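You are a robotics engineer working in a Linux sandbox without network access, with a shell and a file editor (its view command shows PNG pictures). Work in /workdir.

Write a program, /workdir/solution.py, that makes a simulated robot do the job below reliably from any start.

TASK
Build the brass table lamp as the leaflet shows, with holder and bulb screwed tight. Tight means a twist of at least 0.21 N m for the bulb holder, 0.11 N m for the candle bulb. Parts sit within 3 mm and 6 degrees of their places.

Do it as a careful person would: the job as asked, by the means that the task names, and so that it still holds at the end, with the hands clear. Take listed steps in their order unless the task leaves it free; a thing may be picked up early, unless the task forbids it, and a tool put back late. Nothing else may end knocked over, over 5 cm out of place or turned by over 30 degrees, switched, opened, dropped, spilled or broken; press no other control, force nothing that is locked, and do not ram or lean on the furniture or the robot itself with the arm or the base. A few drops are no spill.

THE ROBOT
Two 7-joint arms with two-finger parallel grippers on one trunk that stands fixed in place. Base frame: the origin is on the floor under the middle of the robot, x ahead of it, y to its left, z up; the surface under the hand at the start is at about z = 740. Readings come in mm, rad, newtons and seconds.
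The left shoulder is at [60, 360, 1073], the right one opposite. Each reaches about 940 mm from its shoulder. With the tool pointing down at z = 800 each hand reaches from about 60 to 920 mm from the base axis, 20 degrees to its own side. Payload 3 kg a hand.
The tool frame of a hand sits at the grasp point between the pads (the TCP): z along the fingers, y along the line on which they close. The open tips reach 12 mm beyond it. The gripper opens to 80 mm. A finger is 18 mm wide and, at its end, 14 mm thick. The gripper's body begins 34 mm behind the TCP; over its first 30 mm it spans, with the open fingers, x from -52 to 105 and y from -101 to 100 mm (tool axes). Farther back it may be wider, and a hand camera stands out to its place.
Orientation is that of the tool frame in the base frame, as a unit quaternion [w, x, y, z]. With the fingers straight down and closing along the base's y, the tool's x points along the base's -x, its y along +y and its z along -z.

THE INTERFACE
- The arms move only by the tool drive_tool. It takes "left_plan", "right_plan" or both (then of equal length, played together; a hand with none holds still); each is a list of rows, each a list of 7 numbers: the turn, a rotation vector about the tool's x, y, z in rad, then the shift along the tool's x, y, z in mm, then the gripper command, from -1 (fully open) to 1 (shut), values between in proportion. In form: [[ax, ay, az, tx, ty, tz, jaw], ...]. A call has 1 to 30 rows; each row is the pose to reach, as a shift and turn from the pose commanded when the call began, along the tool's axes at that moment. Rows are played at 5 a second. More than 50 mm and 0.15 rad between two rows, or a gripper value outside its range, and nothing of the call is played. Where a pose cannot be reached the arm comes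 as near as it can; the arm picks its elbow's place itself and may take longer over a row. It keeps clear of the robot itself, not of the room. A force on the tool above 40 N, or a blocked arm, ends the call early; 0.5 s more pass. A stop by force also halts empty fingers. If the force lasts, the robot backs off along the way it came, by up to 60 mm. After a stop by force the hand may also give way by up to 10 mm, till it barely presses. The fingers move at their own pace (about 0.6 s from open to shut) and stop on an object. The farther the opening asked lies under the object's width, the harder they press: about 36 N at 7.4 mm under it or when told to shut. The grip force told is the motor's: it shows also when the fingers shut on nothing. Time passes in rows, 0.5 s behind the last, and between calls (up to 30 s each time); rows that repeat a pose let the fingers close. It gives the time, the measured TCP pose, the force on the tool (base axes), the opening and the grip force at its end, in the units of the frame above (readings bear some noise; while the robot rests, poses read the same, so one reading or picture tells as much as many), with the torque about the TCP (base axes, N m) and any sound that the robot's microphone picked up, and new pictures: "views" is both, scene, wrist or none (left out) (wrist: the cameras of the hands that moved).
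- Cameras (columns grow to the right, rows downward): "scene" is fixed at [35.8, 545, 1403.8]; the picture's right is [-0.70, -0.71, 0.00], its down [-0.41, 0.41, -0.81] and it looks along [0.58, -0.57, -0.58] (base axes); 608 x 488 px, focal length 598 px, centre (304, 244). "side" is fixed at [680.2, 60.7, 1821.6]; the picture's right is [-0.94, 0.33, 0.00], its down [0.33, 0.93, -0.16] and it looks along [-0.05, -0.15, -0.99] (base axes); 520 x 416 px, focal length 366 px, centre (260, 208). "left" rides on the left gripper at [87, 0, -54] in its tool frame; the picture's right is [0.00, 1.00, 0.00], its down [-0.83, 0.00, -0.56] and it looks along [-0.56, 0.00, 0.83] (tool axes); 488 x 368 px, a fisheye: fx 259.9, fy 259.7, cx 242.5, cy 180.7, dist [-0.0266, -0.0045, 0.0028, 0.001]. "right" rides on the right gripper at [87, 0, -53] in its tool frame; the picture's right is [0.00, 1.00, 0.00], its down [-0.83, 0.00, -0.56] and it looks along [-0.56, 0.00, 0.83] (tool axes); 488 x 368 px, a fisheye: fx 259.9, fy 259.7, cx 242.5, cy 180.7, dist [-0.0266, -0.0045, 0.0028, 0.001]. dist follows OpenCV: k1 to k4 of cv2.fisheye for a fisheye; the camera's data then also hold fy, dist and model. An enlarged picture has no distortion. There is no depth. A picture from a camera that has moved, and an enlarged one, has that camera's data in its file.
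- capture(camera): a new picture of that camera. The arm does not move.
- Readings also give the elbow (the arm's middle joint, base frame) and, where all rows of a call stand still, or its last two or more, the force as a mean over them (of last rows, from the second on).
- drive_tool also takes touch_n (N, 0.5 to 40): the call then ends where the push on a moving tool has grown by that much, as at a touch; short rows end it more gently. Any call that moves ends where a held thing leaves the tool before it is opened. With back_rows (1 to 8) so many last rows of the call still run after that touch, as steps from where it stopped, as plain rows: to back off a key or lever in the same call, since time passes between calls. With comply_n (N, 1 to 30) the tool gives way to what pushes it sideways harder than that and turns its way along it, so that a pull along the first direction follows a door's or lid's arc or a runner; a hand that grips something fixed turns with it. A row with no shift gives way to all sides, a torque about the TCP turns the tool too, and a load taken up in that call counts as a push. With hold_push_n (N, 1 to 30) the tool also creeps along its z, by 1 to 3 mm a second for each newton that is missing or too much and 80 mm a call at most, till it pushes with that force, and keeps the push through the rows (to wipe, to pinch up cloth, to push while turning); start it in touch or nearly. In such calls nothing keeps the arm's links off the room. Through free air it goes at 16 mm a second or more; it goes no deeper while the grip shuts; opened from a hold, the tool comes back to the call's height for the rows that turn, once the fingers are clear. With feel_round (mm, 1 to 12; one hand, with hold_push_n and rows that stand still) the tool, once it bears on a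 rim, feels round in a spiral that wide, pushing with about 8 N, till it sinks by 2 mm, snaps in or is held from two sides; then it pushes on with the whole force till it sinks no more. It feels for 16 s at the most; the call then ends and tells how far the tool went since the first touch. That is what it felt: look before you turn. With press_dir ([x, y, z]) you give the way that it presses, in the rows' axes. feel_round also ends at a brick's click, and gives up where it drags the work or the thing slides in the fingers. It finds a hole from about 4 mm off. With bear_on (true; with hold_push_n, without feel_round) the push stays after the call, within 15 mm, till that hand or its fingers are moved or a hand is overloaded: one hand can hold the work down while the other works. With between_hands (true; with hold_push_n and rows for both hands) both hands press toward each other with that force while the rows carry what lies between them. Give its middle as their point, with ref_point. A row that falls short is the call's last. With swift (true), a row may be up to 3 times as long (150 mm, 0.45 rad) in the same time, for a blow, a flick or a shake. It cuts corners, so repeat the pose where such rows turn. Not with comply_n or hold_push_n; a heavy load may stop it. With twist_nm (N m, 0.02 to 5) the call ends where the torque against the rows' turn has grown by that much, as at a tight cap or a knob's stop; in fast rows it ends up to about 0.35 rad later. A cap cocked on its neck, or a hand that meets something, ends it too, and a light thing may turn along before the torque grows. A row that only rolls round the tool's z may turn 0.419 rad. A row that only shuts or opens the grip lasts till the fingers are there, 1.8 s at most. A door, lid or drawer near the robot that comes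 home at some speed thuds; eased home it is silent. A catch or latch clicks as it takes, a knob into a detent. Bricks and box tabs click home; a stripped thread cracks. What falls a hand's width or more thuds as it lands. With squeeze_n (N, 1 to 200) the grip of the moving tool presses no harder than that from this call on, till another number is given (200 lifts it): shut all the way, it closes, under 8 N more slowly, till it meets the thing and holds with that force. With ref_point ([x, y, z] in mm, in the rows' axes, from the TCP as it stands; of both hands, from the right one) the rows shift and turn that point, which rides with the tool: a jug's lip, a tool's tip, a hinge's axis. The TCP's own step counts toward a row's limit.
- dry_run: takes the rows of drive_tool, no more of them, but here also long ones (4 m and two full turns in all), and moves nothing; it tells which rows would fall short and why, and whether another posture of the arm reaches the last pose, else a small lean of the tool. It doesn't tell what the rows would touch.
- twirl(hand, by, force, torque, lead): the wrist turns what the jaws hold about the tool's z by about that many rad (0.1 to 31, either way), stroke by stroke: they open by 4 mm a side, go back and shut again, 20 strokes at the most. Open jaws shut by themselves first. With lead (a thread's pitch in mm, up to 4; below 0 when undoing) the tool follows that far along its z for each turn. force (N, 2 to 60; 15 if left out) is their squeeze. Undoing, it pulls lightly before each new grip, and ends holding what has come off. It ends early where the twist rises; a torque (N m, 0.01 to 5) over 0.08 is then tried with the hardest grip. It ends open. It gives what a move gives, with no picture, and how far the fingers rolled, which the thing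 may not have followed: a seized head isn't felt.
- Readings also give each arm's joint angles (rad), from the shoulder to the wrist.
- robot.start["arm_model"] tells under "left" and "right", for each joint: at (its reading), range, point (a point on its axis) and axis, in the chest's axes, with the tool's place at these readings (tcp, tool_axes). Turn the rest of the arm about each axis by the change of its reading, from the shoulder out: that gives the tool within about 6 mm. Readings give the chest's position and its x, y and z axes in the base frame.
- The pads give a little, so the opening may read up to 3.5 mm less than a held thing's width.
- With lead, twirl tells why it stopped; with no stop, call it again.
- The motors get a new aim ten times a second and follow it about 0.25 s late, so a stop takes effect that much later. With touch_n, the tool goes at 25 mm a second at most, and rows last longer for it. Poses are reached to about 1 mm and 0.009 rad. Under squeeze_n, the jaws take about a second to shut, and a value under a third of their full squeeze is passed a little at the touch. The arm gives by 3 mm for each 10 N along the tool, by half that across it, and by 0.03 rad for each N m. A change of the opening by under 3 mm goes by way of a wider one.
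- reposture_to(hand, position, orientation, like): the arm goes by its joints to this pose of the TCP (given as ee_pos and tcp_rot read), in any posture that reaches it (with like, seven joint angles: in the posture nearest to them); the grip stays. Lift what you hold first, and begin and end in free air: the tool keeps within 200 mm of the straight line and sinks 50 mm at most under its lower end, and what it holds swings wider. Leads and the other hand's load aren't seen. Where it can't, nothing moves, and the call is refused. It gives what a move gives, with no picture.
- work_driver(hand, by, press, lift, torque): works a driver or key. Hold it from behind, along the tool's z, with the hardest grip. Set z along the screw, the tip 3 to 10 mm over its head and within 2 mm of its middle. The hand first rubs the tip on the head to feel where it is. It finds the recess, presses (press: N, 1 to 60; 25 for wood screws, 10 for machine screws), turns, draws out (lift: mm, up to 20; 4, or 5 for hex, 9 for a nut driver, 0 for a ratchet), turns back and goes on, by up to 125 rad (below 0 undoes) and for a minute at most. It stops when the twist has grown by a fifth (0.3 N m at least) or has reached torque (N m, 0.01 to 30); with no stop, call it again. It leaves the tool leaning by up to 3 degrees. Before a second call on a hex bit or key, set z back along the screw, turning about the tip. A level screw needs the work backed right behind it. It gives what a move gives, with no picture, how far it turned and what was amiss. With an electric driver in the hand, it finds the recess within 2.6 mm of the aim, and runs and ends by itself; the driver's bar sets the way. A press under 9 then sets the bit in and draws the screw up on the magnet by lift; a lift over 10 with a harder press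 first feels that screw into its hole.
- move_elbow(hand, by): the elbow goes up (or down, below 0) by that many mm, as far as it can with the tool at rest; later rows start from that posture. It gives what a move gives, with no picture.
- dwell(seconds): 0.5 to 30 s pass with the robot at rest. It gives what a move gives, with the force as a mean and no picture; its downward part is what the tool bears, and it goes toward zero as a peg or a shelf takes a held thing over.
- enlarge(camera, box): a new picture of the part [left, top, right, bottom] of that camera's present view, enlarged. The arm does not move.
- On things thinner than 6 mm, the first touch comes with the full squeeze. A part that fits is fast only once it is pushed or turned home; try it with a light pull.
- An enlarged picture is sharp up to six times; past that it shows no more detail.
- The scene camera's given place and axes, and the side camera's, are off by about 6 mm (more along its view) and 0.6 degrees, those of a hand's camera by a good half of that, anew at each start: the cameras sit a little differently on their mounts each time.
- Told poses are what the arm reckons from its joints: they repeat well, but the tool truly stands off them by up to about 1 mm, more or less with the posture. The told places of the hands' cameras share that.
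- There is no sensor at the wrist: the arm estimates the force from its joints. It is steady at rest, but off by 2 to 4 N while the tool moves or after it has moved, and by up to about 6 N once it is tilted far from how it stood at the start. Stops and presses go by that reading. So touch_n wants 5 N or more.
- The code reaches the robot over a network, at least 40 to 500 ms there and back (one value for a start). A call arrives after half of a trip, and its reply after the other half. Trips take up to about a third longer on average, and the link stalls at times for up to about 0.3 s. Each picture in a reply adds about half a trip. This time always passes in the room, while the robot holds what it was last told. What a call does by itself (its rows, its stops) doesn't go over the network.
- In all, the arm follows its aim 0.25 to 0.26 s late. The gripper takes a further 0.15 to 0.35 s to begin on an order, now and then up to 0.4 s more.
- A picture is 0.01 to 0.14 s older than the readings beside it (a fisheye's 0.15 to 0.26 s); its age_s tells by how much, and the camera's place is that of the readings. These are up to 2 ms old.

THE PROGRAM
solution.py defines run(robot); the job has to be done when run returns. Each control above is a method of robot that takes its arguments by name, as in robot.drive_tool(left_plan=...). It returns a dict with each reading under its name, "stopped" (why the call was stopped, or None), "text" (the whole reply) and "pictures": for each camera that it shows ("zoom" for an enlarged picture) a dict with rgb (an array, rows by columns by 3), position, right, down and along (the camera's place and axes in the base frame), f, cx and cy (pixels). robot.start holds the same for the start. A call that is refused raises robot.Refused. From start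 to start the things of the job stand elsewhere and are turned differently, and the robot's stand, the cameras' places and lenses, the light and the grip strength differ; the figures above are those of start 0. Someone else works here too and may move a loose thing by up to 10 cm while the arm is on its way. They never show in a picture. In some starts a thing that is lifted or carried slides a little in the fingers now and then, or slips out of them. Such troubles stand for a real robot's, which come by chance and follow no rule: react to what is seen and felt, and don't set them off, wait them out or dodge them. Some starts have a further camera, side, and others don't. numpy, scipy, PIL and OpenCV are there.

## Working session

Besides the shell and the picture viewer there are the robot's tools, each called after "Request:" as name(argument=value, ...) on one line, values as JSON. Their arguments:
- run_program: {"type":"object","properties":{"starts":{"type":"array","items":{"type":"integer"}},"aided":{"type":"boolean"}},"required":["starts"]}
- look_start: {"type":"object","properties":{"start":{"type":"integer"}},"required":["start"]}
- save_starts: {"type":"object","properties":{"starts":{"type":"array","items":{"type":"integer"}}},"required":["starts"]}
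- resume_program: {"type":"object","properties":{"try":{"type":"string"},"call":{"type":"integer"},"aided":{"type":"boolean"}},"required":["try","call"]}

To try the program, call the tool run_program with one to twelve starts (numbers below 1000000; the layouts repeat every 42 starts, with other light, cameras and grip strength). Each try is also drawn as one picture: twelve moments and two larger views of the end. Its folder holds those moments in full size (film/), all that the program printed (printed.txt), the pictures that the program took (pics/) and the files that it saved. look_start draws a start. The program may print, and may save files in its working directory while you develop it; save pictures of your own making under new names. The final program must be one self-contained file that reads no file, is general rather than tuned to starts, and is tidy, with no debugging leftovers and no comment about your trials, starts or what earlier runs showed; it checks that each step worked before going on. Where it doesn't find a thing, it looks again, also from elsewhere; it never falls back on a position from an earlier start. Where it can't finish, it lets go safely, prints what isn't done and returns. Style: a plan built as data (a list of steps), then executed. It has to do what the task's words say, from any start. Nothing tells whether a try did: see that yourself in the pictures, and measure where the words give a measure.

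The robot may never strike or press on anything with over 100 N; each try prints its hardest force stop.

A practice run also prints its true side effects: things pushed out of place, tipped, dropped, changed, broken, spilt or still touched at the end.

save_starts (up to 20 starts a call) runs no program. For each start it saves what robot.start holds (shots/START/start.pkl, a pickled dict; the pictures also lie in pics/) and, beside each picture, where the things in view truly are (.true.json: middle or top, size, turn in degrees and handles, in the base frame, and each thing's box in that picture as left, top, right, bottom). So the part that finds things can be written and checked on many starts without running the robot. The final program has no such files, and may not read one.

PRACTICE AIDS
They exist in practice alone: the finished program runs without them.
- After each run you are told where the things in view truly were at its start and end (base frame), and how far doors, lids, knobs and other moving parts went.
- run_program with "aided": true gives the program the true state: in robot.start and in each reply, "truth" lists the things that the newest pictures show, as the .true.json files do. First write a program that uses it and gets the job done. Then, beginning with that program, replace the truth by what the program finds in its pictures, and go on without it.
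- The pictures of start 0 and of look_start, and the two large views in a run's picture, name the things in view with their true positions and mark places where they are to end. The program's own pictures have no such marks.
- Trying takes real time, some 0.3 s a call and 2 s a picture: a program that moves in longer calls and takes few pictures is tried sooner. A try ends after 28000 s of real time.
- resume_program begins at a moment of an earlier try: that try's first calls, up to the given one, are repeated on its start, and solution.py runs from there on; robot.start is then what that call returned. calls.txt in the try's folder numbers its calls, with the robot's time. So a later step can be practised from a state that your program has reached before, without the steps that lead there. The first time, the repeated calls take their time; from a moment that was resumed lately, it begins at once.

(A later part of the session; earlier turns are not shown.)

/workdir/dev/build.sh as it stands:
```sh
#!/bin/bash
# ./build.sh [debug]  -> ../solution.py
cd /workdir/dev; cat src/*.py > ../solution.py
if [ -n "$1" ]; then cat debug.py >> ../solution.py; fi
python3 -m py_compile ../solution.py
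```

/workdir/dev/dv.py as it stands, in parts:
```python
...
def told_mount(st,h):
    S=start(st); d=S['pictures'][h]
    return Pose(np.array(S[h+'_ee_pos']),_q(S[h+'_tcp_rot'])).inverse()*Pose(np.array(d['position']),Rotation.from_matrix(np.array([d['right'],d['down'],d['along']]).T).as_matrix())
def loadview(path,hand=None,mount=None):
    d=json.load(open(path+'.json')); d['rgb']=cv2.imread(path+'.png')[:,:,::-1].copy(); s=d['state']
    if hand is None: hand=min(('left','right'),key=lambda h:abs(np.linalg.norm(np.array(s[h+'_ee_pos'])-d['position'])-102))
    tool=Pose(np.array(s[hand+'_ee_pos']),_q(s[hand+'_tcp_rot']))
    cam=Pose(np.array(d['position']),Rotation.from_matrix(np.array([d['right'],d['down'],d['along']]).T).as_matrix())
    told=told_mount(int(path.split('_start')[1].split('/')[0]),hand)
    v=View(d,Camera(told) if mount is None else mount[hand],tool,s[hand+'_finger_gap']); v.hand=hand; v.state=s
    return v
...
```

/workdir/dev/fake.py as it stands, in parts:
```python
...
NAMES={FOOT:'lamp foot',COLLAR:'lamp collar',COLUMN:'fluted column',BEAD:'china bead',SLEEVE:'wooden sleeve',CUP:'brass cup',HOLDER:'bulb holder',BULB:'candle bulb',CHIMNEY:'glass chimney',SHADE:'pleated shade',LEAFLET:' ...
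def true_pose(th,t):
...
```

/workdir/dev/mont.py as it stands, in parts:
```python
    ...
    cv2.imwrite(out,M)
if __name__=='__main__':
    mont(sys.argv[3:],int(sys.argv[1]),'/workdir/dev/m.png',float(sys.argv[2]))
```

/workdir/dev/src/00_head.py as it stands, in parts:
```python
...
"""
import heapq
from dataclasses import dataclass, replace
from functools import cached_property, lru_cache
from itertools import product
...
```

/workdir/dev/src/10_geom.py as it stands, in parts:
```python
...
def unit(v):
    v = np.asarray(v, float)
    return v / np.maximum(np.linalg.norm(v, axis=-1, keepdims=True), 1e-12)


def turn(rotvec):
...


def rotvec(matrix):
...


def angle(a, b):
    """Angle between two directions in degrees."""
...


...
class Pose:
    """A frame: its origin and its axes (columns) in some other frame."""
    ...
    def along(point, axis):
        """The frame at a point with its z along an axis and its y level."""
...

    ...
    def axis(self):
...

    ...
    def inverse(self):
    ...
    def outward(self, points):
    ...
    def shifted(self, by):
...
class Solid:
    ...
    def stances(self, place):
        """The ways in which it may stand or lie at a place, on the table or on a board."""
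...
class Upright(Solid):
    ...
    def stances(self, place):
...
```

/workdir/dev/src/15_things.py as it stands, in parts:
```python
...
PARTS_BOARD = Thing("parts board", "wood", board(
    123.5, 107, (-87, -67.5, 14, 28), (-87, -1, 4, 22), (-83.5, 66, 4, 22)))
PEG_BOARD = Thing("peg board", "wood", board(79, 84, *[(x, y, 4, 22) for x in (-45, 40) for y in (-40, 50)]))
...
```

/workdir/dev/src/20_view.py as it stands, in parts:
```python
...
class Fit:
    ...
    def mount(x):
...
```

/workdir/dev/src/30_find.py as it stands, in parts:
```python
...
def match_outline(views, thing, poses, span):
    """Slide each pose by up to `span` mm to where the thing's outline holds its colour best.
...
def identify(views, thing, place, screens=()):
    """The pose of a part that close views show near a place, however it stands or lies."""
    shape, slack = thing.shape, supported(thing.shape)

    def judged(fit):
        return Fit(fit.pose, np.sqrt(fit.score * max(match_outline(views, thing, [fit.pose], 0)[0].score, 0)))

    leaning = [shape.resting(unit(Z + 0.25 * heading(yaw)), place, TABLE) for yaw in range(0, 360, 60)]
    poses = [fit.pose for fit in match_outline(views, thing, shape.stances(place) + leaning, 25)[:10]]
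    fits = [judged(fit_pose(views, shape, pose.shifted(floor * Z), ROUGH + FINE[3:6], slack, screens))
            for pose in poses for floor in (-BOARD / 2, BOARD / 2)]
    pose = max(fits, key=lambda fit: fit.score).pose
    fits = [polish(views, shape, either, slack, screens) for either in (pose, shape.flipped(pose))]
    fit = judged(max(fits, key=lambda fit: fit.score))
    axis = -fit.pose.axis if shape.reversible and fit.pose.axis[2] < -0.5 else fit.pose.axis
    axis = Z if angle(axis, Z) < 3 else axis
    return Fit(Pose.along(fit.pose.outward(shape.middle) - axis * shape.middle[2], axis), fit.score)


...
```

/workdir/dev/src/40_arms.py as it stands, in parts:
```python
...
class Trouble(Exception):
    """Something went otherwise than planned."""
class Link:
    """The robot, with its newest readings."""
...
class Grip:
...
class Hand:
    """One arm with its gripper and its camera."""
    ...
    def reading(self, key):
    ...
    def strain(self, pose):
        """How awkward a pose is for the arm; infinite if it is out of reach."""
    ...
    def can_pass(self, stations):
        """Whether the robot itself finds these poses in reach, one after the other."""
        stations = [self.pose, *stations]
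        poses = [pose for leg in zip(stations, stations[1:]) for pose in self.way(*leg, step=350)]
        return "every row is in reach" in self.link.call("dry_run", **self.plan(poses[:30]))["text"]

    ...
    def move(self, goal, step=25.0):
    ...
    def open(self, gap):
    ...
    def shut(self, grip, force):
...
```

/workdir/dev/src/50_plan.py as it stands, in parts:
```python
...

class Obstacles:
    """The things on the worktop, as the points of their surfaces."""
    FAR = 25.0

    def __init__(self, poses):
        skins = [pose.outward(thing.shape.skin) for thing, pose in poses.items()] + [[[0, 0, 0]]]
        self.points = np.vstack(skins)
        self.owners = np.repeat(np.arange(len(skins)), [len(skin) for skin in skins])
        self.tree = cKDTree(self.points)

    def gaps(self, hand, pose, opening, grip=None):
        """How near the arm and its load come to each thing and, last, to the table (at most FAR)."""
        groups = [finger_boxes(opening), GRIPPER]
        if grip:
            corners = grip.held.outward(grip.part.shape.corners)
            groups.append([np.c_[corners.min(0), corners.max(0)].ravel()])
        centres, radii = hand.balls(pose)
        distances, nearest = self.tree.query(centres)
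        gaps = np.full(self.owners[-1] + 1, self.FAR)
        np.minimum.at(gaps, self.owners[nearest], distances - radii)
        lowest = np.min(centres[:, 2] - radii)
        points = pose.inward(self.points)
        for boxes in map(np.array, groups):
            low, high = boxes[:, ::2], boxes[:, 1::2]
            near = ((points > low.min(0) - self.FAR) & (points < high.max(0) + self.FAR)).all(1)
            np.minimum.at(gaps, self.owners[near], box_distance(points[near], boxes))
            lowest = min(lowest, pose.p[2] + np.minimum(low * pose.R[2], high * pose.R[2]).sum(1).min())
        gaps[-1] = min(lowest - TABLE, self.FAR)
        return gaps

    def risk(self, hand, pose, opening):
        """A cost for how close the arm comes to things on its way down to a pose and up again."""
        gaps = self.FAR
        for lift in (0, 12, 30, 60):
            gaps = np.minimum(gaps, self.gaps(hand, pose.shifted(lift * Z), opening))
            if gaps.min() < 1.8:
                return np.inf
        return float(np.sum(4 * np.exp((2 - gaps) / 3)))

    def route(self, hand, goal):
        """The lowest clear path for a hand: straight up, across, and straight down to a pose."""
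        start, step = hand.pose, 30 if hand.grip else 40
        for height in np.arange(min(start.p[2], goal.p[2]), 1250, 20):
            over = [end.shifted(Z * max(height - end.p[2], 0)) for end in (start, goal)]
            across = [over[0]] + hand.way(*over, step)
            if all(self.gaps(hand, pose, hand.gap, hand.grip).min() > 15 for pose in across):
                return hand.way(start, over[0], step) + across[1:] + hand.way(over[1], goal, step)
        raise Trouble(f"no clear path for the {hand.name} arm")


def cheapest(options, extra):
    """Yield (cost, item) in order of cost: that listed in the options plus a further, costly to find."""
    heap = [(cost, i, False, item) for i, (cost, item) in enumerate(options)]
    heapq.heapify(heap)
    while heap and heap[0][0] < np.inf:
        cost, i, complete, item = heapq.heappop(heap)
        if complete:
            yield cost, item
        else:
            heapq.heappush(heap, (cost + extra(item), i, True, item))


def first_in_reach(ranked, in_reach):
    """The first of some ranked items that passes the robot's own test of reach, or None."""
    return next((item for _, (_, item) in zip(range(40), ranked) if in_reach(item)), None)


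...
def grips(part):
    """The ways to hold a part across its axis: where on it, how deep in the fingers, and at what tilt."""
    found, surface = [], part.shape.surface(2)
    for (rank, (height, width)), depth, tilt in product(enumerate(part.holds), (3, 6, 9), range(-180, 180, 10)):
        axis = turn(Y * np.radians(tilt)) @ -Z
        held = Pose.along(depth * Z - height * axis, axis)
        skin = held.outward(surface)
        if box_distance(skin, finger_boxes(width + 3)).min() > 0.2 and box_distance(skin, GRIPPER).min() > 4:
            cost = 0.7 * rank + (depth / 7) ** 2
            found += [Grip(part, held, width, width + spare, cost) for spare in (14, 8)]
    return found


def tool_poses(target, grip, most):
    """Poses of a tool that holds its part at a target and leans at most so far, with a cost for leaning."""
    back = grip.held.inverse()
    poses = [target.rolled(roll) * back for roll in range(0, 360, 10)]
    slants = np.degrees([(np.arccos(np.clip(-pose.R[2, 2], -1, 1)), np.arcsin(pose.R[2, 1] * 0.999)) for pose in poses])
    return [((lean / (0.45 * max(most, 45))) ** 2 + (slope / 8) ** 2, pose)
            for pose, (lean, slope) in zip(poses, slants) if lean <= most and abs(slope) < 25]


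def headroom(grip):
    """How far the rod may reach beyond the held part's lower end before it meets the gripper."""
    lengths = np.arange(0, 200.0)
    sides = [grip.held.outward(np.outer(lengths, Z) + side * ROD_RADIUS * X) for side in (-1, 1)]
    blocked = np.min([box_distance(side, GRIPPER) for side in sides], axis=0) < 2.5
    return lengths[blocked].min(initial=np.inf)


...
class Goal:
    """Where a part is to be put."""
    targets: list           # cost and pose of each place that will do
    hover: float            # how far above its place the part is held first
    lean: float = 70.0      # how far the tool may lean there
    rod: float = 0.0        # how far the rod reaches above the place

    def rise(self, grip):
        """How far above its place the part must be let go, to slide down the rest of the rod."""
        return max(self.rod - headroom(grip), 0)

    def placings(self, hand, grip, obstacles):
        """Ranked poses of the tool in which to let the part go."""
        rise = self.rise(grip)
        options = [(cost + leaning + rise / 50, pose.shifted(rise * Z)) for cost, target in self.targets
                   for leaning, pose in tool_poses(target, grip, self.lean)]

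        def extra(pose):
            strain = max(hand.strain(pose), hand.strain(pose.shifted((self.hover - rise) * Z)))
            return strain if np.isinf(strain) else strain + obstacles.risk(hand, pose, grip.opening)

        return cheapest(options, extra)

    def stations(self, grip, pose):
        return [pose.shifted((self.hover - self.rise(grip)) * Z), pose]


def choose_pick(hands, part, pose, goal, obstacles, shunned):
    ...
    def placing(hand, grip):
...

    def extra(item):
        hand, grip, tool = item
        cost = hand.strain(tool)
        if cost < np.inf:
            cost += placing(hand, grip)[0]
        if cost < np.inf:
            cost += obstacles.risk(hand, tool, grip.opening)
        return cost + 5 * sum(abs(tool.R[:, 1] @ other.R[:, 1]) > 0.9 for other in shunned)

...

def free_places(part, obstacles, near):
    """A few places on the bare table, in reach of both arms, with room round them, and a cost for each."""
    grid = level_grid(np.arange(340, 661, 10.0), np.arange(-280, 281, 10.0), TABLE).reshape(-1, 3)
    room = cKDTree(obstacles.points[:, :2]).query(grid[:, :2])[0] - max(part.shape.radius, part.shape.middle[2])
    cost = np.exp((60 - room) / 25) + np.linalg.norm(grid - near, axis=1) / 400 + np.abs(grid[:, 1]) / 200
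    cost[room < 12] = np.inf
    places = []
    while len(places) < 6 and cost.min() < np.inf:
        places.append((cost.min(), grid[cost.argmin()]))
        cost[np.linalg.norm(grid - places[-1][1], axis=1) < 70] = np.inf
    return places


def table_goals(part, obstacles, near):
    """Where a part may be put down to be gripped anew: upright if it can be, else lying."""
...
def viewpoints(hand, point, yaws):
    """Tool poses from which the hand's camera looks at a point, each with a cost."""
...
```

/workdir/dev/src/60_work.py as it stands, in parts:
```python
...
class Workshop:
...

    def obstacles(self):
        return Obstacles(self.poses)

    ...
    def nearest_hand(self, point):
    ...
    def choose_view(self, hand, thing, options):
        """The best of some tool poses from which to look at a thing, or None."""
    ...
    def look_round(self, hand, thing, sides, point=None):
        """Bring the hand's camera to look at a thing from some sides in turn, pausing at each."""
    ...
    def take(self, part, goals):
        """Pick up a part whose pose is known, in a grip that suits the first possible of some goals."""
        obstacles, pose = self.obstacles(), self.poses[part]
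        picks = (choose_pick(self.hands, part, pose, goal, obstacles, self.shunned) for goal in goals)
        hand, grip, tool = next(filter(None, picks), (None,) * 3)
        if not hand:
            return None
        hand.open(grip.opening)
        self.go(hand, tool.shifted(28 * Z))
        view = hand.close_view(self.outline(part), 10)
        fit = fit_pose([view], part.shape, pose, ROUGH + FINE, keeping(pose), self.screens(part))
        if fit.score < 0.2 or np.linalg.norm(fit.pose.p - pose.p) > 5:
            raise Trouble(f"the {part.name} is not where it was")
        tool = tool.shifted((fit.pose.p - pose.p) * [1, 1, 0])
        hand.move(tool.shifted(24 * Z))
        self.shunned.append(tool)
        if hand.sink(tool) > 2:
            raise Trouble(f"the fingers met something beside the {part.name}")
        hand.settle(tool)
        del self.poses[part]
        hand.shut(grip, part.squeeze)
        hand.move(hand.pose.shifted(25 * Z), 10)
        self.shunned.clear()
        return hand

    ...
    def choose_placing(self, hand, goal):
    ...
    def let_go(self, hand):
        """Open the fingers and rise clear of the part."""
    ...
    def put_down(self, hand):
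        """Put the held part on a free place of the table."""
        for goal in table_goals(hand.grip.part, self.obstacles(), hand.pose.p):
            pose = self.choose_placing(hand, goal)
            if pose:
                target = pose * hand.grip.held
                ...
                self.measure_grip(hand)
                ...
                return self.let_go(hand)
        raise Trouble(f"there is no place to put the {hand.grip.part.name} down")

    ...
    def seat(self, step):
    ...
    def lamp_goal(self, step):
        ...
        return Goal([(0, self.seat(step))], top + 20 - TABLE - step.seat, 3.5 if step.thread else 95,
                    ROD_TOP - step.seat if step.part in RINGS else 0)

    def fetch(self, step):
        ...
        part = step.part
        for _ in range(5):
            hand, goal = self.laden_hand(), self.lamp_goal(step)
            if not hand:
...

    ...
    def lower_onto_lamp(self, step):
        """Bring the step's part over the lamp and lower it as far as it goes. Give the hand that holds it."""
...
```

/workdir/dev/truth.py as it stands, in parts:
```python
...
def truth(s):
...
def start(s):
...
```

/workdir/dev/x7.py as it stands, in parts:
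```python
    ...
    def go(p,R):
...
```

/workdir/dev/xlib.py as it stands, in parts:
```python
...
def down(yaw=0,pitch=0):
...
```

```bash
cd /workdir/dev; python3 - <<'E'
s=open('src/30_find.py').read()
s=s.replace('''    poses = [fit.pose for fit in match_outline(views, thing, shape.stances(place) + leaning, 25)[:10]]
''','''    ranked = [fit.pose for fit in match_outline(views, thing, shape.stances(place) + leaning, 25)]
    poses = [pose for rank, pose in enumerate(ranked) if rank < 9 or abs(pose.axis[2]) > 0.999]
''')
open('src/30_find.py','w').write(s)
E
cat > debug.py <<'E'


# ================= development logging (not part of the final program)
import pickle, time, traceback, functools
np.set_printoptions(precision=1, suppress=True, linewidth=200)
_D = dict(n=0, t=0, truth={}, cases=[], depth=0, log=None, ctx=[])
_NAMES = {'foot': 'lamp foot', 'collar': 'lamp collar', 'column': 'fluted column', 'bead': 'china bead', 'sleeve': 'wooden sleeve', 'cup': 'brass cup', 'bulb': 'candle bulb', 'chimney': 'glass chimney', 'shade': 'pleated shade'}
_ALL = (FOOT, LEAFLET, PARTS_BOARD, PEG_BOARD) + PARTS
def _log(*a):
    if _D['log'] is None: _D['log'] = open('log.txt', 'w')
    _D['log'].write('%4d %6.1f ' % (_D['n'], _D['t']) + ' '.join(str(x) for x in a) + '\n'); _D['log'].flush()
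_print = print
def print(*a):
    _log('PRINT', *a); _print(*a)
def _tr(thing): return _D['truth'].get(_NAMES.get(thing.name, thing.name))
def _cmp(thing, pose):
    t = _tr(thing); m = pose.outward(thing.shape.middle)
    s = '%s at %s tilt %.1f' % (thing.name, m, angle(pose.axis, Z))
    return s + (' | err %s true tilt %s' % (m - t['centre'], t['tilt']) if t else '')
_call = Link.call
def call(self, control, **a):
    r = _call(self, control, **a)
    _D['n'] += 1; _D['t'] = r.get('time_s', _D['t'])
    for t in r.get('truth', []) or []: _D['truth'][t['name']] = t
    extra = ' | '.join(l for l in r['text'].split('\n') if l and not l.startswith(('left_', 'right_', 'chest', 'time_s')))
    if control in ('drive_tool', 'twirl') and (extra or control == 'twirl' or 'hold_push_n' in a or 'squeeze_n' in a):
        h = a.get('hand') or ('left' if 'left_plan' in a else 'right')
        _log('  ', control, {k: v for k, v in a.items() if not k.endswith('plan') and k != 'views'}, r[h + '_ee_pos'], 'F', r[h + '_ft_force'], 'gap', r[h + '_finger_gap'], extra[:260])
    if control == 'dry_run' and 'every row' not in extra: _log('   dry', extra[:120])
    return r
Link.call = call
_view = Hand.view
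def view(self, picture):
    v = _view(self, picture)
    v.meta = dict(n=_D['n'], hand=self.name, pic={k: x for k, x in picture.items() if k != 'rgb'}, tool=(v.tool.p, v.tool.R), gap=v.gap, zoom='dist' not in picture)
    return v
Hand.view = view
def _pack(x):
    if isinstance(x, View): return ('View', dict(x.meta, mount=(x.source.mount.p, x.source.mount.R), grey=x.source.grey))
    if isinstance(x, Pose): return ('Pose', (x.p, x.R))
    if isinstance(x, Fit): return ('Fit', (x.pose.p, x.pose.R, x.score))
    if isinstance(x, Thing): return ('Thing', x.name)
    if isinstance(x, (Solid, Sheet)): return ('Shape', next(t.name for t in _ALL if t.shape is x))
    if isinstance(x, (list, tuple)): return ('List', [_pack(y) for y in x])
    return ('Raw', None if callable(x) else x)
def _spy(name):
    f = globals()[name]
    def g(*a):
        _D['depth'] += 1; t0 = time.process_time()
        try: r = f(*a)
        finally: _D['depth'] -= 1
        if _D['depth'] == 0:
            th = a[1] if isinstance(a[1], Thing) else next(t for t in _ALL if t.shape is a[1])
            _D['cases'].append(dict(kind=name, ctx=list(_D['ctx']), n=_D['n'], thing=th.name, args=_pack(a), result=_pack(r), truth=_tr(th)))
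            best = r if isinstance(r, Fit) else (r[0] if r else None)
            if name != 'match_outline' or best.score < 0.3:
                _log('  ', name, '%.1fs' % (time.process_time() - t0), *(['score %.2f' % best.score, _cmp(th, best.pose)] if best else [th.name, 'none']))
        return r
    globals()[name] = g
for _n in ('identify', 'fit_pose', 'sightings', 'match_outline', 'fit_held') + tuple(n for n in ('fit_mounted',) if n in globals()): _spy(_n)
def _trace(cls, name, after=None):
    f = getattr(cls, name)
    def g(self, *a, **k):
        _log(name, *[getattr(x, 'name', getattr(x, 'title', '')) for x in a]); _D['ctx'].append(name)
        try: r = f(self, *a, **k)
        finally: _D['ctx'].pop()
        if after: after(self, r, *a)
        return r
    setattr(cls, name, g)
def _held(self, r, hand):
    _log('   held', hand.grip.held.outward(hand.grip.part.shape.middle), 'axis deg', np.degrees(hand.grip.held.axis[:2]), 'gap', hand.gap, 'j', np.degrees(hand.reading('joint angles')).round())
for _n in ('do', 'survey', 'calibrate', 'confirm', 'take', 'make_room', 'put_down', 'measure_foot', 'inspect', 'back_off', 'let_go', 'recheck'): _trace(Workshop, _n)
_trace(Workshop, 'measure_grip', _held)
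_trace(Hand, 'sink', lambda s, r, g: _log('   sunk', s.pose.p, 'short %.1f' % r, 'F', s.reading('ft_force')))
_nudge = Hand.nudge
def nudge(self, d):
    r = _nudge(self, d); _log('   nudge', r, self.gap); return r
Hand.nudge = nudge
_choose = choose_pick
def choose_pick(hands, part, pose, goal, obstacles, shunned):
    t0 = time.process_time(); r = _choose(hands, part, pose, goal, obstacles, shunned)
    if r:
        h, g, tool = r
        _log('   pick %.1fs' % (time.process_time() - t0), h.name, tool.p, 'yaw %.0f lean %.0f' % (h.yaw(tool), angle(tool.axis, -Z)), 'held', g.held.outward(part.shape.middle), np.degrees(g.held.axis[:2]), 'open', g.opening, 'gaps', np.sort(obstacles.gaps(h, tool, g.opening))[:3])
    else: _log('   pick none %.1fs' % (time.process_time() - t0))
    return r
_run = run
def run(robot):
    for t in robot.start.get('truth', []) or []: _D['truth'][t['name']] = t
    try: _run(robot)
    except Exception:
        print(traceback.format_exc()[-1500:])
    finally:
        _log('end cpu %.0f' % time.process_time()); pickle.dump(_D['cases'], open('cases.pkl', 'wb'))
E
cat > sim.py <<'E'
# crude stand-in for the robot: plays rows exactly, for offline planner checks
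from fake import *
import sys
class Refused(Exception): pass
class Robot:
    Refused=Refused
    def __init__(s,st):
        s.start=start(st); s.r={k:v for k,v in s.start.items()}; s.t=0; s.width={'left':0,'right':0}
    def pose(s,h): return Pose(np.array(s.r[h+'_ee_pos'],float),Rotation.from_quat(np.roll(s.r[h+'_tcp_rot'],-1)).as_matrix())
    def drive_tool(s,left_plan=None,right_plan=None,**k):
        h,rows=('left',left_plan) if left_plan else ('right',right_plan); P=s.pose(h); last=Pose(np.zeros(3),np.eye(3))
        assert 1<=len(rows)<=30
        for row in rows:
            Q=Pose(np.array(row[3:6]),turn(row[:3])); d=last.inverse()*Q
            assert np.linalg.norm(d.p)<48 and np.linalg.norm(rotvec(d.R))<0.145,(np.linalg.norm(d.p),np.linalg.norm(rotvec(d.R))); last=Q
        Q=P*last; s.r[h+'_ee_pos']=Q.p; s.r[h+'_tcp_rot']=np.roll(Rotation.from_matrix(Q.R).as_quat(),1); s.t+=.2*len(rows)+.7
        s.r[h+'_finger_gap']=60 if row[6]==1 else 40*(1-row[6]); s.r['stopped']=None; s.r['text']=''; return dict(s.r)
    def dry_run(s,left_plan=None,right_plan=None): assert len(left_plan or right_plan)<=30; return {'text':'every row is in reach'}
LEAF={0:(934,98,-95),4:(897,-49,-89),5:(1028,201,-90),9:(941,-35,-99),22:(952,49,-79),31:(926,5,-89),36:(969,-64,-88),37:(1007,-87,-90),41:(1007,140,-90)}
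def world(st):
    T=truth(st); 
    if 'leaflet' not in T and st in LEAF: T['leaflet']=dict(centre=[*LEAF[st][:2],873],yaw=LEAF[st][2])
    return {th:true_pose(th,T[n]) for th,n in NAMES.items() if n in T}
class W(Workshop):
    def locate(s,part):
        h=s.nearest_hand(s.poses[part].p); n=len(list(s.look_round(h,part,(-85,0,85))))
        if n<3: s.out.append('(%d views)'%n)
    def measure_grip(s,hand): pass
    def take(s,part,goals):
        t0=time.time(); ob,pose=s.obstacles(),s.poses[part]
        for i,goal in enumerate(goals):
            r=choose_pick(s.hands,part,pose,goal,ob,[])
            if r: break
        else: s.out.append('%s:NONE'%part.name); return None
        hand,grip,tool=r; g=np.sort(ob.gaps(hand,tool,grip.opening))
        s.out.append('%s%s%s%s%s%s'%(part.name[-6:],'>%d'%i if i else '','/l%.0f'%angle(tool.axis,-Z) if angle(tool.axis,-Z)>1 else '','/f%.0f'%angle(grip.held.axis,-Z) if angle(grip.held.axis,-Z)>1 else '','/g%.0f'%g[0] if g[0]<3 else '','/%.0fs'%(time.time()-t0) if time.time()-t0>6 else '')+('/base' if grip.width==48 else ''))
        hand.open(grip.opening); s.go(hand,tool.shifted(28*Z)); hand.move(tool); del s.poses[part]; hand.shut(grip,30); hand.move(hand.pose.shifted(25*Z)); return hand
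    def put_down(s,hand):
        for goal in table_goals(hand.grip.part,s.obstacles(),hand.pose.p):
            pose=s.choose_placing(hand,goal)
            if pose:
                s.go(hand,pose.shifted(25*Z)); hand.move(pose); s.out.append('down(%.0f,%.0f,l%.0f)'%(*pose.p[:2],angle(pose.axis,-Z))); return s.let_go(hand)
        raise Trouble('no place')
    def measure_foot(s,hand,hover):
        aside=unit(np.cross(Z,hover.R[:,0]+hover.axis))
        options=[(abs(shift)/60,hover.shifted(shift*aside)) for shift in (0,-100,100,-160,160)]
        options+=viewpoints(hand,s.poses[FOOT].p+50*Z,[(2,yaw) for yaw in range(-90,91,45)])
        v=s.choose_view(hand,FOOT,options); d=np.linalg.norm(v.p-hover.p) if v else -1
        if d: s.out.append('[%.0f]'%d)
        s.go(hand,v or hover)
if __name__=='__main__':
  for st in map(int,sys.argv[1:]):
    R=Robot(st); w=W(R); w.poses=world(st); w.out=[]; t0=time.time()
    try:
        for step in PLAN[1:-1]:
            if step.part not in w.poses: continue
            hand=w.lower_onto_lamp(step); w.let_go(hand); w.poses[step.part]=w.seat(step); w.lamp.append(step.part)
            n=len(list(w.look_round(hand,step.part,(-45,45),w.poses[FOOT].p+.6*(step.seat+step.part.shape.height)*Z)))
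            if n<2: w.out.append('(insp %d)'%n)
    except Trouble as e: w.out.append('TROUBLE %s'%e)
    print(st,' '.join(w.out),'sim %.0f cpu %.0f'%(R.t,time.time()-t0),flush=True)
E
export OMP_NUM_THREADS=1; time python3 sim.py 1 2 5
```

```text
1 collar/l10/f10/11s column/49s bead/12s sleeve/9s cup/12s holder bulb himney/9s shade [160] sim 382 cpu 117
2 collar/l10/f10/14s column/l32/f60 [58] bead/9s sleeve/l10/f10/13s cup/12s holder>2/l10/f80/27s down(540,-41,l10) holder>1/l50/f40/21s down(346,-139,l40) holder TROUBLE no grip on the bulb holder suits sim 343 cpu 106
5 collar/l10/f10/11s column/l30/f30/12s [100] bead/19s sleeve/9s cup/19s holder bulb himney/6s shade/l10/f10 [160] sim 407 cpu 94
real	5m17.243s
user	5m14.201s
sys	0m0.563s
```

```bash
cd /workdir/dev; python3 - <<'E'
s=open('src/50_plan.py').read()
a=s.index('class Obstacles:'); b=s.index('    def gaps(')
s=s[:a]+'''class Obstacles:
    """The things on the worktop, as the points of their surfaces."""
    FAR = 20.0

    def __init__(self, poses, handled=()):
        """The fingers have to come close to the table, the boards and the handled things."""
        skins = [pose.outward(thing.shape.skin) for thing, pose in poses.items()] + [[[0, 0, 0]]]
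        self.points = np.vstack(skins)
        self.owners = np.repeat(np.arange(len(skins)), [len(skin) for skin in skins])
        self.tree = cKDTree(self.points)
        self.comfort = np.array([5 if thing in (*handled, *BOARDS) else 14 for thing in poses] + [5])

'''+s[b:]
a=s.index('    def risk('); b=s.index('    def route(')
s=s[:a]+'''    def risk(self, hand, pose, opening):
        """A cost for how close the arm comes to things at a pose."""
        gaps = self.gaps(hand, pose, opening)
        return np.inf if gaps.min() < 1.8 else 8 * np.sum(np.maximum(1 - gaps / self.comfort, 0) ** 2)

    def open_above(self, hand, pose, opening):
        """Whether the hand can come straight down to a pose."""
        return all(self.gaps(hand, pose.shifted(lift * Z), opening).min() > 1.8 for lift in (8, 16, 30, 50, 80))

'''+s[b:]
a=s.index('def cheapest('); b=s.index('def first_in_reach')
s=s[:a]+'''def cheapest(options, *extras):
    """Yield (cost, item) in order of cost: that listed in the options plus what the extras add.

    The extras take time, so they are worked out only for items that may still come first.
    """
    heap = [(cost, i, 0, item) for i, (cost, item) in enumerate(options)]
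    heapq.heapify(heap)
    while heap and heap[0][0] < np.inf:
        cost, i, stage, item = heapq.heappop(heap)
        if stage == len(extras):
            yield cost, item
        else:
            heapq.heappush(heap, (cost + extras[stage](item), i, stage + 1, item))


'''+s[b:]
s=s.replace('''            cost = 0.7 * rank + (depth / 7) ** 2
            found += [Grip(part, held, width, width + spare, cost) for spare in (14, 8)]''','''            cost = 0.8 * rank + (depth / 9) ** 2 + 0.7 * (tilt != 0)
            found += [Grip(part, held, width, width + 14, cost), Grip(part, held, width, width + 8, cost + 1)]''')
a=s.index('def tool_poses('); b=s.index('def headroom')
s=s[:a]+'''def tool_poses(target, grip, most, spacing):
    """Poses of a tool that holds its part at a target and leans at most so far, with a cost for leaning."""
    axes = target.R @ Rotation.from_euler("z", np.arange(0, 360, spacing)[:, None], degrees=True).as_matrix() @ grip.held.R.T
    leans = np.degrees(np.arccos(np.clip(-axes[:, 2, 2], -1, 1)))
    slopes = np.degrees(np.abs(axes[:, 2, 1]))
    costs = (leans / max(0.45 * most, 20)) ** 2 + (slopes / 8) ** 2
    return [(costs[i], Pose(target.p - axes[i] @ grip.held.p, axes[i]))
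            for i in np.flatnonzero((leans <= most) & (slopes < 25))]


'''+s[b:]
a=s.index('        options = [(cost + leaning'); b=s.index('    def stations')
s=s[:a]+'''        options = [(cost + leaning + rise / 50, pose.shifted(rise * Z)) for cost, target in self.targets
                   for leaning, pose in tool_poses(target, grip, self.lean, 20)]
        return cheapest(options, hand.strain, lambda pose: hand.strain(pose.shifted((self.hover - rise) * Z)),
                        lambda pose: obstacles.risk(hand, pose, grip.opening))

'''+s[b:]
a=s.index('    def extra(item):\n        hand, grip, tool'); b=s.index('def free_places')
s=s[:a]+'''    def awkwardness(pick):
        return pick.hand.strain(pick.tool) + 5 * sum(abs(pick.tool.R[:, 1] @ other.R[:, 1]) > 0.9 for other in shunned)

    def in_reach(pick):
        hand, grip, tool = pick
        above = tool.shifted(100 * Z)
        return (obstacles.open_above(hand, tool, grip.opening)
                and hand.can_pass([above, tool, above, *goal.stations(grip, placing(hand, grip)[1])]))

    target = Pose.along(pose.p, pose.axis)
    options = [(grip.cost + cost + 2 * (hand.side * pose.p[1] < -120), Pick(hand, grip, tool))
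               for grip in grips(part) for cost, tool in tool_poses(target, grip, 60, 10) for hand in hands]
    ranked = cheapest(options, awkwardness, lambda pick: obstacles.risk(pick.hand, pick.tool, pick.grip.opening),
                      lambda pick: placing(pick.hand, pick.grip)[0])
    return first_in_reach(ranked, in_reach)


'''+s[b:]
s=s.replace('def choose_pick(','Pick = namedtuple("Pick", "hand grip tool")\n\n\ndef choose_pick(')
open('src/50_plan.py','w').write(s)
s=open('src/00_head.py').read()
s=s.replace("import heapq\n","import heapq\nfrom collections import namedtuple\n")
open('src/00_head.py','w').write(s)
s=open('src/15_things.py').read()
s+="BOARDS = (PARTS_BOARD, PEG_BOARD)\n"
open('src/15_things.py','w').write(s)
s=open('src/60_work.py').read()
s=s.replace('''    def obstacles(self):
        return Obstacles(self.poses)''','''    def obstacles(self, *handled):
        return Obstacles(self.poses, (*handled, *self.lamp[1:]))''').replace("obstacles, pose = self.obstacles(), self.poses[part]","obstacles, pose = self.obstacles(part), self.poses[part]").replace("for _ in range(5):\n            hand, goal","for _ in range(8):\n            hand, goal")
s=s.replace("Obstacles(self.poses, (*handled, *self.lamp[1:]))","Obstacles(self.poses, (*handled, *self.lamp))")
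open('src/60_work.py','w').write(s)
s=open('src/10_geom.py').read()
s=s.replace('''    return v / np.maximum(np.linalg.norm(v, axis=-1, keepdims=True), 1e-12)''','''    return v / np.sqrt((v * v).sum(-1, keepdims=True) + 1e-24)''')
open('src/10_geom.py','w').write(s)
E
sed -i 's/ob,pose=s.obstacles(),s.poses/ob,pose=s.obstacles(part),s.poses/' sim.py
export OMP_NUM_THREADS=1; time python3 -m cProfile -o prof.out sim.py 1 2 5; python3 -c "
import pstats; pstats.Stats('prof.out').sort_stats('cumtime').print_stats(28)" | cut -c1-130 | tail -32
```

```text
1 collar/l10/f10 column/6s bead sleeve cup holder bulb himney shade [160] sim 377 cpu 23
2 collar/l10/f10 column/l32/f60 [58] bead sleeve/l20/f20 cup holder>2/f90 down(340,-30,l0) holder>1/l30/f60/12s down(337,-26,l60) holder bulb himney shade [160] sim 522 cpu 37
5 collar/l10/f10 column/l30/f30 [100] bead sleeve cup holder bulb himney shade/l10/f10 [160] sim 414 cpu 16

   ncalls  tottime  percall  cumtime  percall filename:lineno(function)
    523/1    0.060    0.000   77.053   77.053 {built-in method builtins.exec}
        1    0.001    0.001   77.053   77.053 sim.py:1(<module>)
       27    0.004    0.000   71.250    2.639 <string>:1414(lower_onto_lamp)
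       27    0.002    0.000   65.772    2.436 <string>:1385(fetch)
      259    0.002    0.000   59.858    0.231 <string>:981(first_in_reach)
 1493/401    0.009    0.000   59.857    0.149 {built-in method builtins.next}
      512    0.003    0.000   59.856    0.117 <string>:983(<genexpr>)
 1874/512    0.265    0.000   59.246    0.116 <string>:966(cheapest)
       29    0.103    0.004   58.073    2.003 sim.py:29(take)
       32    0.455    0.014   56.472    1.765 <string>:1045(choose_pick)
    28962    8.911    0.000   28.882    0.001 <string>:926(gaps)
    80710    0.791    0.000   27.349    0.000 <string>:780(strain)
    23295    0.118    0.000   23.325    0.001 <string>:946(risk)
    51514    0.069    0.000   17.442    0.000 <string>:1054(awkwardness)
  1521347   17.100    0.000   17.100    0.000 {method 'reduce' of 'numpy.ufunc' objects}
    16353    0.019    0.000   17.031    0.001 <string>:1066(<lambda>)
     5058    0.009    0.000   15.854    0.003 <string>:1067(<lambda>)
     1092    0.007    0.000   15.845    0.015 <string>:1050(placing)
   109672    1.573    0.000   15.234    0.000 <string>:761(limb)
      197    0.071    0.000   11.162    0.057 <string>:1179(look_round)
      168    0.003    0.000    8.472    0.050 <string>:1162(choose_view)
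   100217    0.465    0.000    8.265    0.000 <string>:81(swing)
      226    0.004    0.000    7.815    0.035 <string>:1137(go)
    60619    0.037    0.000    7.739    0.000 {method 'all' of 'numpy.ndarray' objects}


real	1m17.258s
user	1m15.106s
sys	0m0.654s
```

```bash
cd /workdir/dev; wc -l src/*; python3 - <<'E'
s=open('src/50_plan.py').read()
s=s.replace('''    def __init__(self, poses, handled=()):
        """The fingers have to come close to the table, the boards and the handled things."""
''','''    def __init__(self, poses):
        self.things = list(poses)
''').replace('''        self.comfort = np.array([5 if thing in (*handled, *BOARDS) else 14 for thing in poses] + [5])
''','')
a=s.index('    def risk('); b=s.index('    def open_above(')
s=s[:a]+'''    def risk(self, hand, pose, opening, handled):
        """A cost for how close the arm comes to things; it has to come close to the handled ones."""
        gaps = self.gaps(hand, pose, opening)
        comfort = [2.5 if thing in handled else 5 if thing in BOARDS else 14 for thing in self.things] + [5]
        return np.inf if gaps.min() < 1.8 else 8 * np.sum(np.maximum(1 - gaps / comfort, 0) ** 2)

'''+s[b:]
s=s.replace("obstacles.risk(hand, pose, grip.opening))","obstacles.risk(hand, pose, grip.opening, self.beneath))")
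s=s.replace("obstacles.risk(pick.hand, pick.tool, pick.grip.opening),","obstacles.risk(pick.hand, pick.tool, pick.grip.opening, [part]),")
s=s.replace('''above the place

    def rise''','''above the place
    beneath: tuple = ()     # the things that it is put on

    def rise''')
open('src/50_plan.py','w').write(s)
s=open('src/60_work.py').read()
s=s.replace('''    def obstacles(self, *handled):
        return Obstacles(self.poses, (*handled, *self.lamp))''','''    def obstacles(self):
        return Obstacles(self.poses)''').replace("self.obstacles(part)","self.obstacles()").replace("if step.part in RINGS else 0)","if step.part in RINGS else 0, tuple(self.lamp))")
open('src/60_work.py','w').write(s)
E
sed -i 's/ob,pose=s.obstacles(part),s.poses/ob,pose=s.obstacles(),s.poses/' sim.py
export OMP_NUM_THREADS=1; (python3 sim.py $(seq 0 41) > sim.out 2>&1 &) ; ./build.sh debug
```

```text
   54 src/00_head.py
  229 src/10_geom.py
   51 src/15_things.py
  207 src/20_view.py
  138 src/30_find.py
  230 src/40_arms.py
  191 src/50_plan.py
  388 src/60_work.py
   24 src/70_run.py
 1512 total
```

Request:
run_program(starts=[1,0,3], aided=true)

```text
start 1: the program ran to its end; ended at 34 s after 18 calls; force stops 0; side effects: none; picture: runs/017_start1/film.png
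truly, at the start (base frame, mm): lamp foot middle [506.0, 3.0, 821.0], turned 32.0 degrees; lamp collar middle [707.0, 240.0, 751.0], turned 49.0 degrees; fluted column middle [686.0, 162.0, 768.0], turned 37.0 degrees; china bead middle [564.0, 393.0, 753.0], turned -43.0 degrees; wooden sleeve middle [592.0, 318.0, 750.0], turned 64.0 degrees; brass cup middle [396.0, -183.0, 747.0], turned -102.0 degrees; glass chimney middle [681.0, -50.0, 796.0], turned 7.0 degrees; pleated shade middle [607.0, -282.0, 797.0], turned -9.0 degrees; bulb holder middle [619.0, -165.0, 770.0], turned -148.0 degrees; candle bulb middle [475.0, -363.0, 775.0], turned -3.0 degrees; peg board middle [550.0, 200.0, 751.0], turned -90.0 degrees; parts board middle [590.0, -215.0, 754.0], turned -90.0 degrees; leaflet middle [861.0, 38.0, 873.0], turned -90.0 degrees
truly, at the end (base frame, mm): lamp foot middle [506.0, 3.0, 821.0], turned 32.0 degrees; lamp collar middle [707.0, 240.0, 751.0], turned 49.0 degrees; fluted column middle [686.0, 162.0, 768.0], turned 37.0 degrees; china bead middle [564.0, 393.0, 753.0], turned -43.0 degrees; wooden sleeve middle [592.0, 318.0, 750.0], turned 64.0 degrees; brass cup middle [396.0, -183.0, 747.0], turned -102.0 degrees; glass chimney middle [681.0, -50.0, 796.0], turned 7.0 degrees; pleated shade middle [607.0, -282.0, 797.0], turned -9.0 degrees; bulb holder middle [619.0, -165.0, 770.0], turned -148.0 degrees; candle bulb middle [475.0, -363.0, 775.0], turned -3.0 degrees; parts board middle [590.0, -215.0, 754.0], turned -90.0 degrees
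get_bearings
    self.find_missing(self.survey(), (LEAFLET, FOOT))
    ~~~~~~~~~~~~~~~~~^^^^^^^^^^^^^^^^^^^^^^^^^^^^^^^^
  File "solution.py", line 1235, in find_missing
    for fit in self.search(views, thing)[:1]:
               ~~~~~~~~~~~^^^^^^^^^^^^^^
  File "solution.py", line 1219, in search
    fits = [fit for fit in sightings(views, thing, allowed) if allowed(fit.pose.outward(thing.shape.middle))]
                           ~~~~~~~~~^^^^^^^^^^^^^^^^^^^^^^^
  File "solution.py", line 1563, in g
    try: r = f(*a)
             ~^^^^
  File "solution.py", line 610, in sightings
    for spot in colour_spots(views, thing, allowed, 4):
                ~~~~~~~~~~~~^^^^^^^^^^^^^^^^^^^^^^^^^^
  File "solution.py", line 564, in colour_spots
    evidence, sight = np.sum([view.shows(thing.colour, grid) for view in views], axis=0)
                              ~~~~~~~~~~^^^^^^^^^^^^^^^^^^^^
  File "solution.py", line 431, in shows
    for layer in (clear * (2 * self.colours[colour] - 1), clear)]
                               ^^^^^^^^^^^^
    val = self.func(instance)
  File "solution.py", line 418, in colours
    smooth = cv2.GaussianBlur(self.levels[0], (0, 0), 0.8 if self.dist else 1.5)
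                                                             ^^^^^^^^^
ValueError: The truth value of an array with more than one element is ambiguous. Use a.any() or a.all()

start 0: the program ran to its end; ended at 30 s after 18 calls; force stops 0; side effects: none; picture: runs/017_start0/film.png
truly, at the start (base frame, mm): lamp foot middle [567.0, -7.0, 821.0], turned -104.0 degrees; lamp collar middle [473.0, 160.0, 751.0], turned 171.0 degrees; fluted column middle [602.0, 216.0, 778.0], turned -129.0 degrees; china bead middle [705.0, 37.0, 753.0], turned -159.0 degrees; wooden sleeve middle [458.0, -27.0, 750.0], turned 20.0 degrees; brass cup middle [504.0, -339.0, 753.0], turned 123.0 degrees; glass chimney middle [672.0, -172.0, 806.0], turned -173.0 degrees; pleated shade middle [720.0, -299.0, 797.0], turned 104.0 degrees; bulb holder middle [572.0, -221.0, 770.0], turned -39.0 degrees; candle bulb middle [477.0, -132.0, 775.0], turned -179.0 degrees; parts board middle [648.0, -255.0, 754.0], turned -89.0 degrees; peg board middle [636.0, 228.0, 751.0], turned -91.0 degrees
truly, at the end (base frame, mm): lamp foot middle [567.0, -7.0, 821.0], turned -104.0 degrees; lamp collar middle [473.0, 160.0, 751.0], turned 171.0 degrees; fluted column middle [602.0, 216.0, 778.0], turned -129.0 degrees; china bead middle [705.0, 37.0, 753.0], turned -159.0 degrees; wooden sleeve middle [458.0, -27.0, 750.0], turned 20.0 degrees; brass cup middle [504.0, -339.0, 753.0], turned 123.0 degrees; glass chimney middle [672.0, -172.0, 806.0], turned -173.0 degrees; pleated shade middle [720.0, -299.0, 797.0], turned 104.0 degrees; bulb holder middle [572.0, -221.0, 770.0], turned -39.0 degrees; candle bulb middle [477.0, -132.0, 775.0], turned -179.0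 degrees; parts board middle [648.0, -255.0, 754.0], turned -89.0 degrees
get_bearings
    self.find_missing(self.survey(), (LEAFLET, FOOT))
    ~~~~~~~~~~~~~~~~~^^^^^^^^^^^^^^^^^^^^^^^^^^^^^^^^
  File "solution.py", line 1235, in find_missing
    for fit in self.search(views, thing)[:1]:
               ~~~~~~~~~~~^^^^^^^^^^^^^^
  File "solution.py", line 1219, in search
    fits = [fit for fit in sightings(views, thing, allowed) if allowed(fit.pose.outward(thing.shape.middle))]
                           ~~~~~~~~~^^^^^^^^^^^^^^^^^^^^^^^
  File "solution.py", line 1563, in g
    try: r = f(*a)
             ~^^^^
  File "solution.py", line 610, in sightings
    for spot in colour_spots(views, thing, allowed, 4):
                ~~~~~~~~~~~~^^^^^^^^^^^^^^^^^^^^^^^^^^
  File "solution.py", line 564, in colour_spots
    evidence, sight = np.sum([view.shows(thing.colour, grid) for view in views], axis=0)
                              ~~~~~~~~~~^^^^^^^^^^^^^^^^^^^^
  File "solution.py", line 431, in shows
    for layer in (clear * (2 * self.colours[colour] - 1), clear)]
                               ^^^^^^^^^^^^
    val = self.func(instance)
  File "solution.py", line 418, in colours
    smooth = cv2.GaussianBlur(self.levels[0], (0, 0), 0.8 if self.dist else 1.5)
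                                                             ^^^^^^^^^
ValueError: The truth value of an array with more than one element is ambiguous. Use a.any() or a.all()

start 3: the program ran to its end; ended at 33 s after 18 calls; force stops 0; side effects: none; picture: runs/017_start3/film.png
truly, at the start (base frame, mm): lamp foot middle [714.0, -75.0, 821.0], turned 96.0 degrees; lamp collar middle [578.0, 233.0, 751.0], turned 170.0 degrees; fluted column middle [451.0, 109.0, 768.0], turned 146.0 degrees; china bead middle [809.0, 53.0, 753.0], turned -49.0 degrees; wooden sleeve middle [436.0, -57.0, 750.0], turned 166.0 degrees; brass cup middle [794.0, -210.0, 757.0], turned -86.0 degrees; glass chimney middle [639.0, -191.0, 806.0], turned 18.0 degrees; pleated shade middle [764.0, -330.0, 797.0], turned 89.0 degrees; bulb holder middle [504.0, -158.0, 760.0], turned 93.0 degrees; candle bulb middle [509.0, -315.0, 775.0], turned -70.0 degrees; parts board middle [703.0, -286.0, 754.0], turned -89.0 degrees; peg board middle [650.0, 100.0, 751.0], turned -90.0 degrees
truly, at the end (base frame, mm): lamp foot middle [714.0, -75.0, 821.0], turned 96.0 degrees; lamp collar middle [578.0, 233.0, 751.0], turned 170.0 degrees; fluted column middle [451.0, 109.0, 768.0], turned 146.0 degrees; china bead middle [809.0, 53.0, 753.0], turned -49.0 degrees; wooden sleeve middle [436.0, -57.0, 750.0], turned 166.0 degrees; brass cup middle [794.0, -210.0, 757.0], turned -86.0 degrees; glass chimney middle [639.0, -191.0, 806.0], turned 18.0 degrees; pleated shade middle [764.0, -330.0, 797.0], turned 89.0 degrees; bulb holder middle [504.0, -158.0, 760.0], turned 93.0 degrees; candle bulb middle [509.0, -315.0, 775.0], turned -70.0 degrees; parts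 board middle [703.0, -286.0, 754.0], turned -89.0 degrees
get_bearings
    self.find_missing(self.survey(), (LEAFLET, FOOT))
    ~~~~~~~~~~~~~~~~~^^^^^^^^^^^^^^^^^^^^^^^^^^^^^^^^
  File "solution.py", line 1235, in find_missing
    for fit in self.search(views, thing)[:1]:
               ~~~~~~~~~~~^^^^^^^^^^^^^^
  File "solution.py", line 1219, in search
    fits = [fit for fit in sightings(views, thing, allowed) if allowed(fit.pose.outward(thing.shape.middle))]
                           ~~~~~~~~~^^^^^^^^^^^^^^^^^^^^^^^
  File "solution.py", line 1563, in g
    try: r = f(*a)
             ~^^^^
  File "solution.py", line 610, in sightings
    for spot in colour_spots(views, thing, allowed, 4):
                ~~~~~~~~~~~~^^^^^^^^^^^^^^^^^^^^^^^^^^
  File "solution.py", line 564, in colour_spots
    evidence, sight = np.sum([view.shows(thing.colour, grid) for view in views], axis=0)
                              ~~~~~~~~~~^^^^^^^^^^^^^^^^^^^^
  File "solution.py", line 431, in shows
    for layer in (clear * (2 * self.colours[colour] - 1), clear)]
                               ^^^^^^^^^^^^
    val = self.func(instance)
  File "solution.py", line 418, in colours
    smooth = cv2.GaussianBlur(self.levels[0], (0, 0), 0.8 if self.dist else 1.5)
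                                                             ^^^^^^^^^
ValueError: The truth value of an array with more than one element is ambiguous. Use a.any() or a.all()
```

```bash
cd /workdir/dev; sed -i 's/0.8 if self.dist else 1.5/1.5 if self.dist is None else 0.8/' src/20_view.py; sed -i "s/        print(traceback.format_exc()\[-1500:\])/        _log(traceback.format_exc()); _print('CRASH', traceback.format_exc()[-150:])/; s/    _log('PRINT', \*a); _print(\*a)/    _log('PRINT', *a)\n    if 'is tight' not in str(a) and 'off its place' not in str(a): _print(*a)/" debug.py; ./build.sh debug; cat sim.out | cut -c1-200
```

```text
0 collar/l10/f10 column bead sleeve cup holder bulb himney shade [160] sim 383 cpu 11
1 collar/l10/f10 column bead sleeve cup holder bulb himney shade [160] sim 378 cpu 7
2 collar/l10/f10 column/l32/f60 [58] bead sleeve/l20/f20 cup holder>2/f90 down(340,-30,l0) holder>1/l30/f60/9s down(337,-26,l60) holder bulb himney shade [160] sim 520 cpu 23
3 collar/l10/f10 column bead/l20/f20 sleeve cup holder bulb himney shade [160] sim 392 cpu 7
4 collar/l10/f10 column/l32/f60 [60] bead sleeve cup holder bulb himney shade [160] sim 408 cpu 10
5 collar/l10/f10 column/l30/f30 [100] bead sleeve cup holder bulb himney shade/l10/f10/g3 [160] sim 417 cpu 9
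```

Request:
run_program(starts=[1], aided=true)

```text
start 1: the program ran to its end; ended at 1079 s after 495 calls; force stops 1, the hardest at 40 N; side effects: none; picture: runs/018_start1/film.png
truly, at the start (base frame, mm): lamp foot middle [506.0, 3.0, 821.0], turned 32.0 degrees; lamp collar middle [707.0, 240.0, 751.0], turned 49.0 degrees; fluted column middle [686.0, 162.0, 768.0], turned 37.0 degrees; china bead middle [564.0, 393.0, 753.0], turned -43.0 degrees; wooden sleeve middle [592.0, 318.0, 750.0], turned 64.0 degrees; brass cup middle [396.0, -183.0, 747.0], turned -102.0 degrees; glass chimney middle [681.0, -50.0, 796.0], turned 7.0 degrees; pleated shade middle [607.0, -282.0, 797.0], turned -9.0 degrees; bulb holder middle [619.0, -165.0, 770.0], turned -148.0 degrees; candle bulb middle [475.0, -363.0, 775.0], turned -3.0 degrees; peg board middle [550.0, 200.0, 751.0], turned -90.0 degrees; parts board middle [590.0, -215.0, 754.0], turned -90.0 degrees; leaflet middle [861.0, 38.0, 873.0], turned -90.0 degrees
truly, at the end (base frame, mm): lamp foot middle [506.0, 3.0, 821.0], turned 30.0 degrees; lamp collar middle [507.0, 4.0, 775.0], turned 8.0 degrees; fluted column middle [507.0, 3.0, 814.0], turned 14.0 degrees; china bead middle [506.0, 4.0, 855.0], turned -86.0 degrees; wooden sleeve middle [507.0, 3.0, 878.0], turned 29.0 degrees; brass cup middle [507.0, 3.0, 895.0], turned -96.0 degrees; glass chimney middle [506.0, 3.0, 948.0], turned 17.0 degrees; pleated shade middle [507.0, 4.0, 981.0], turned 20.0 degrees; bulb holder middle [506.0, 3.0, 912.0], turned -144.0 degrees; candle bulb middle [506.0, 3.0, 951.0], turned 35.0 degrees
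The lamp is built.
```

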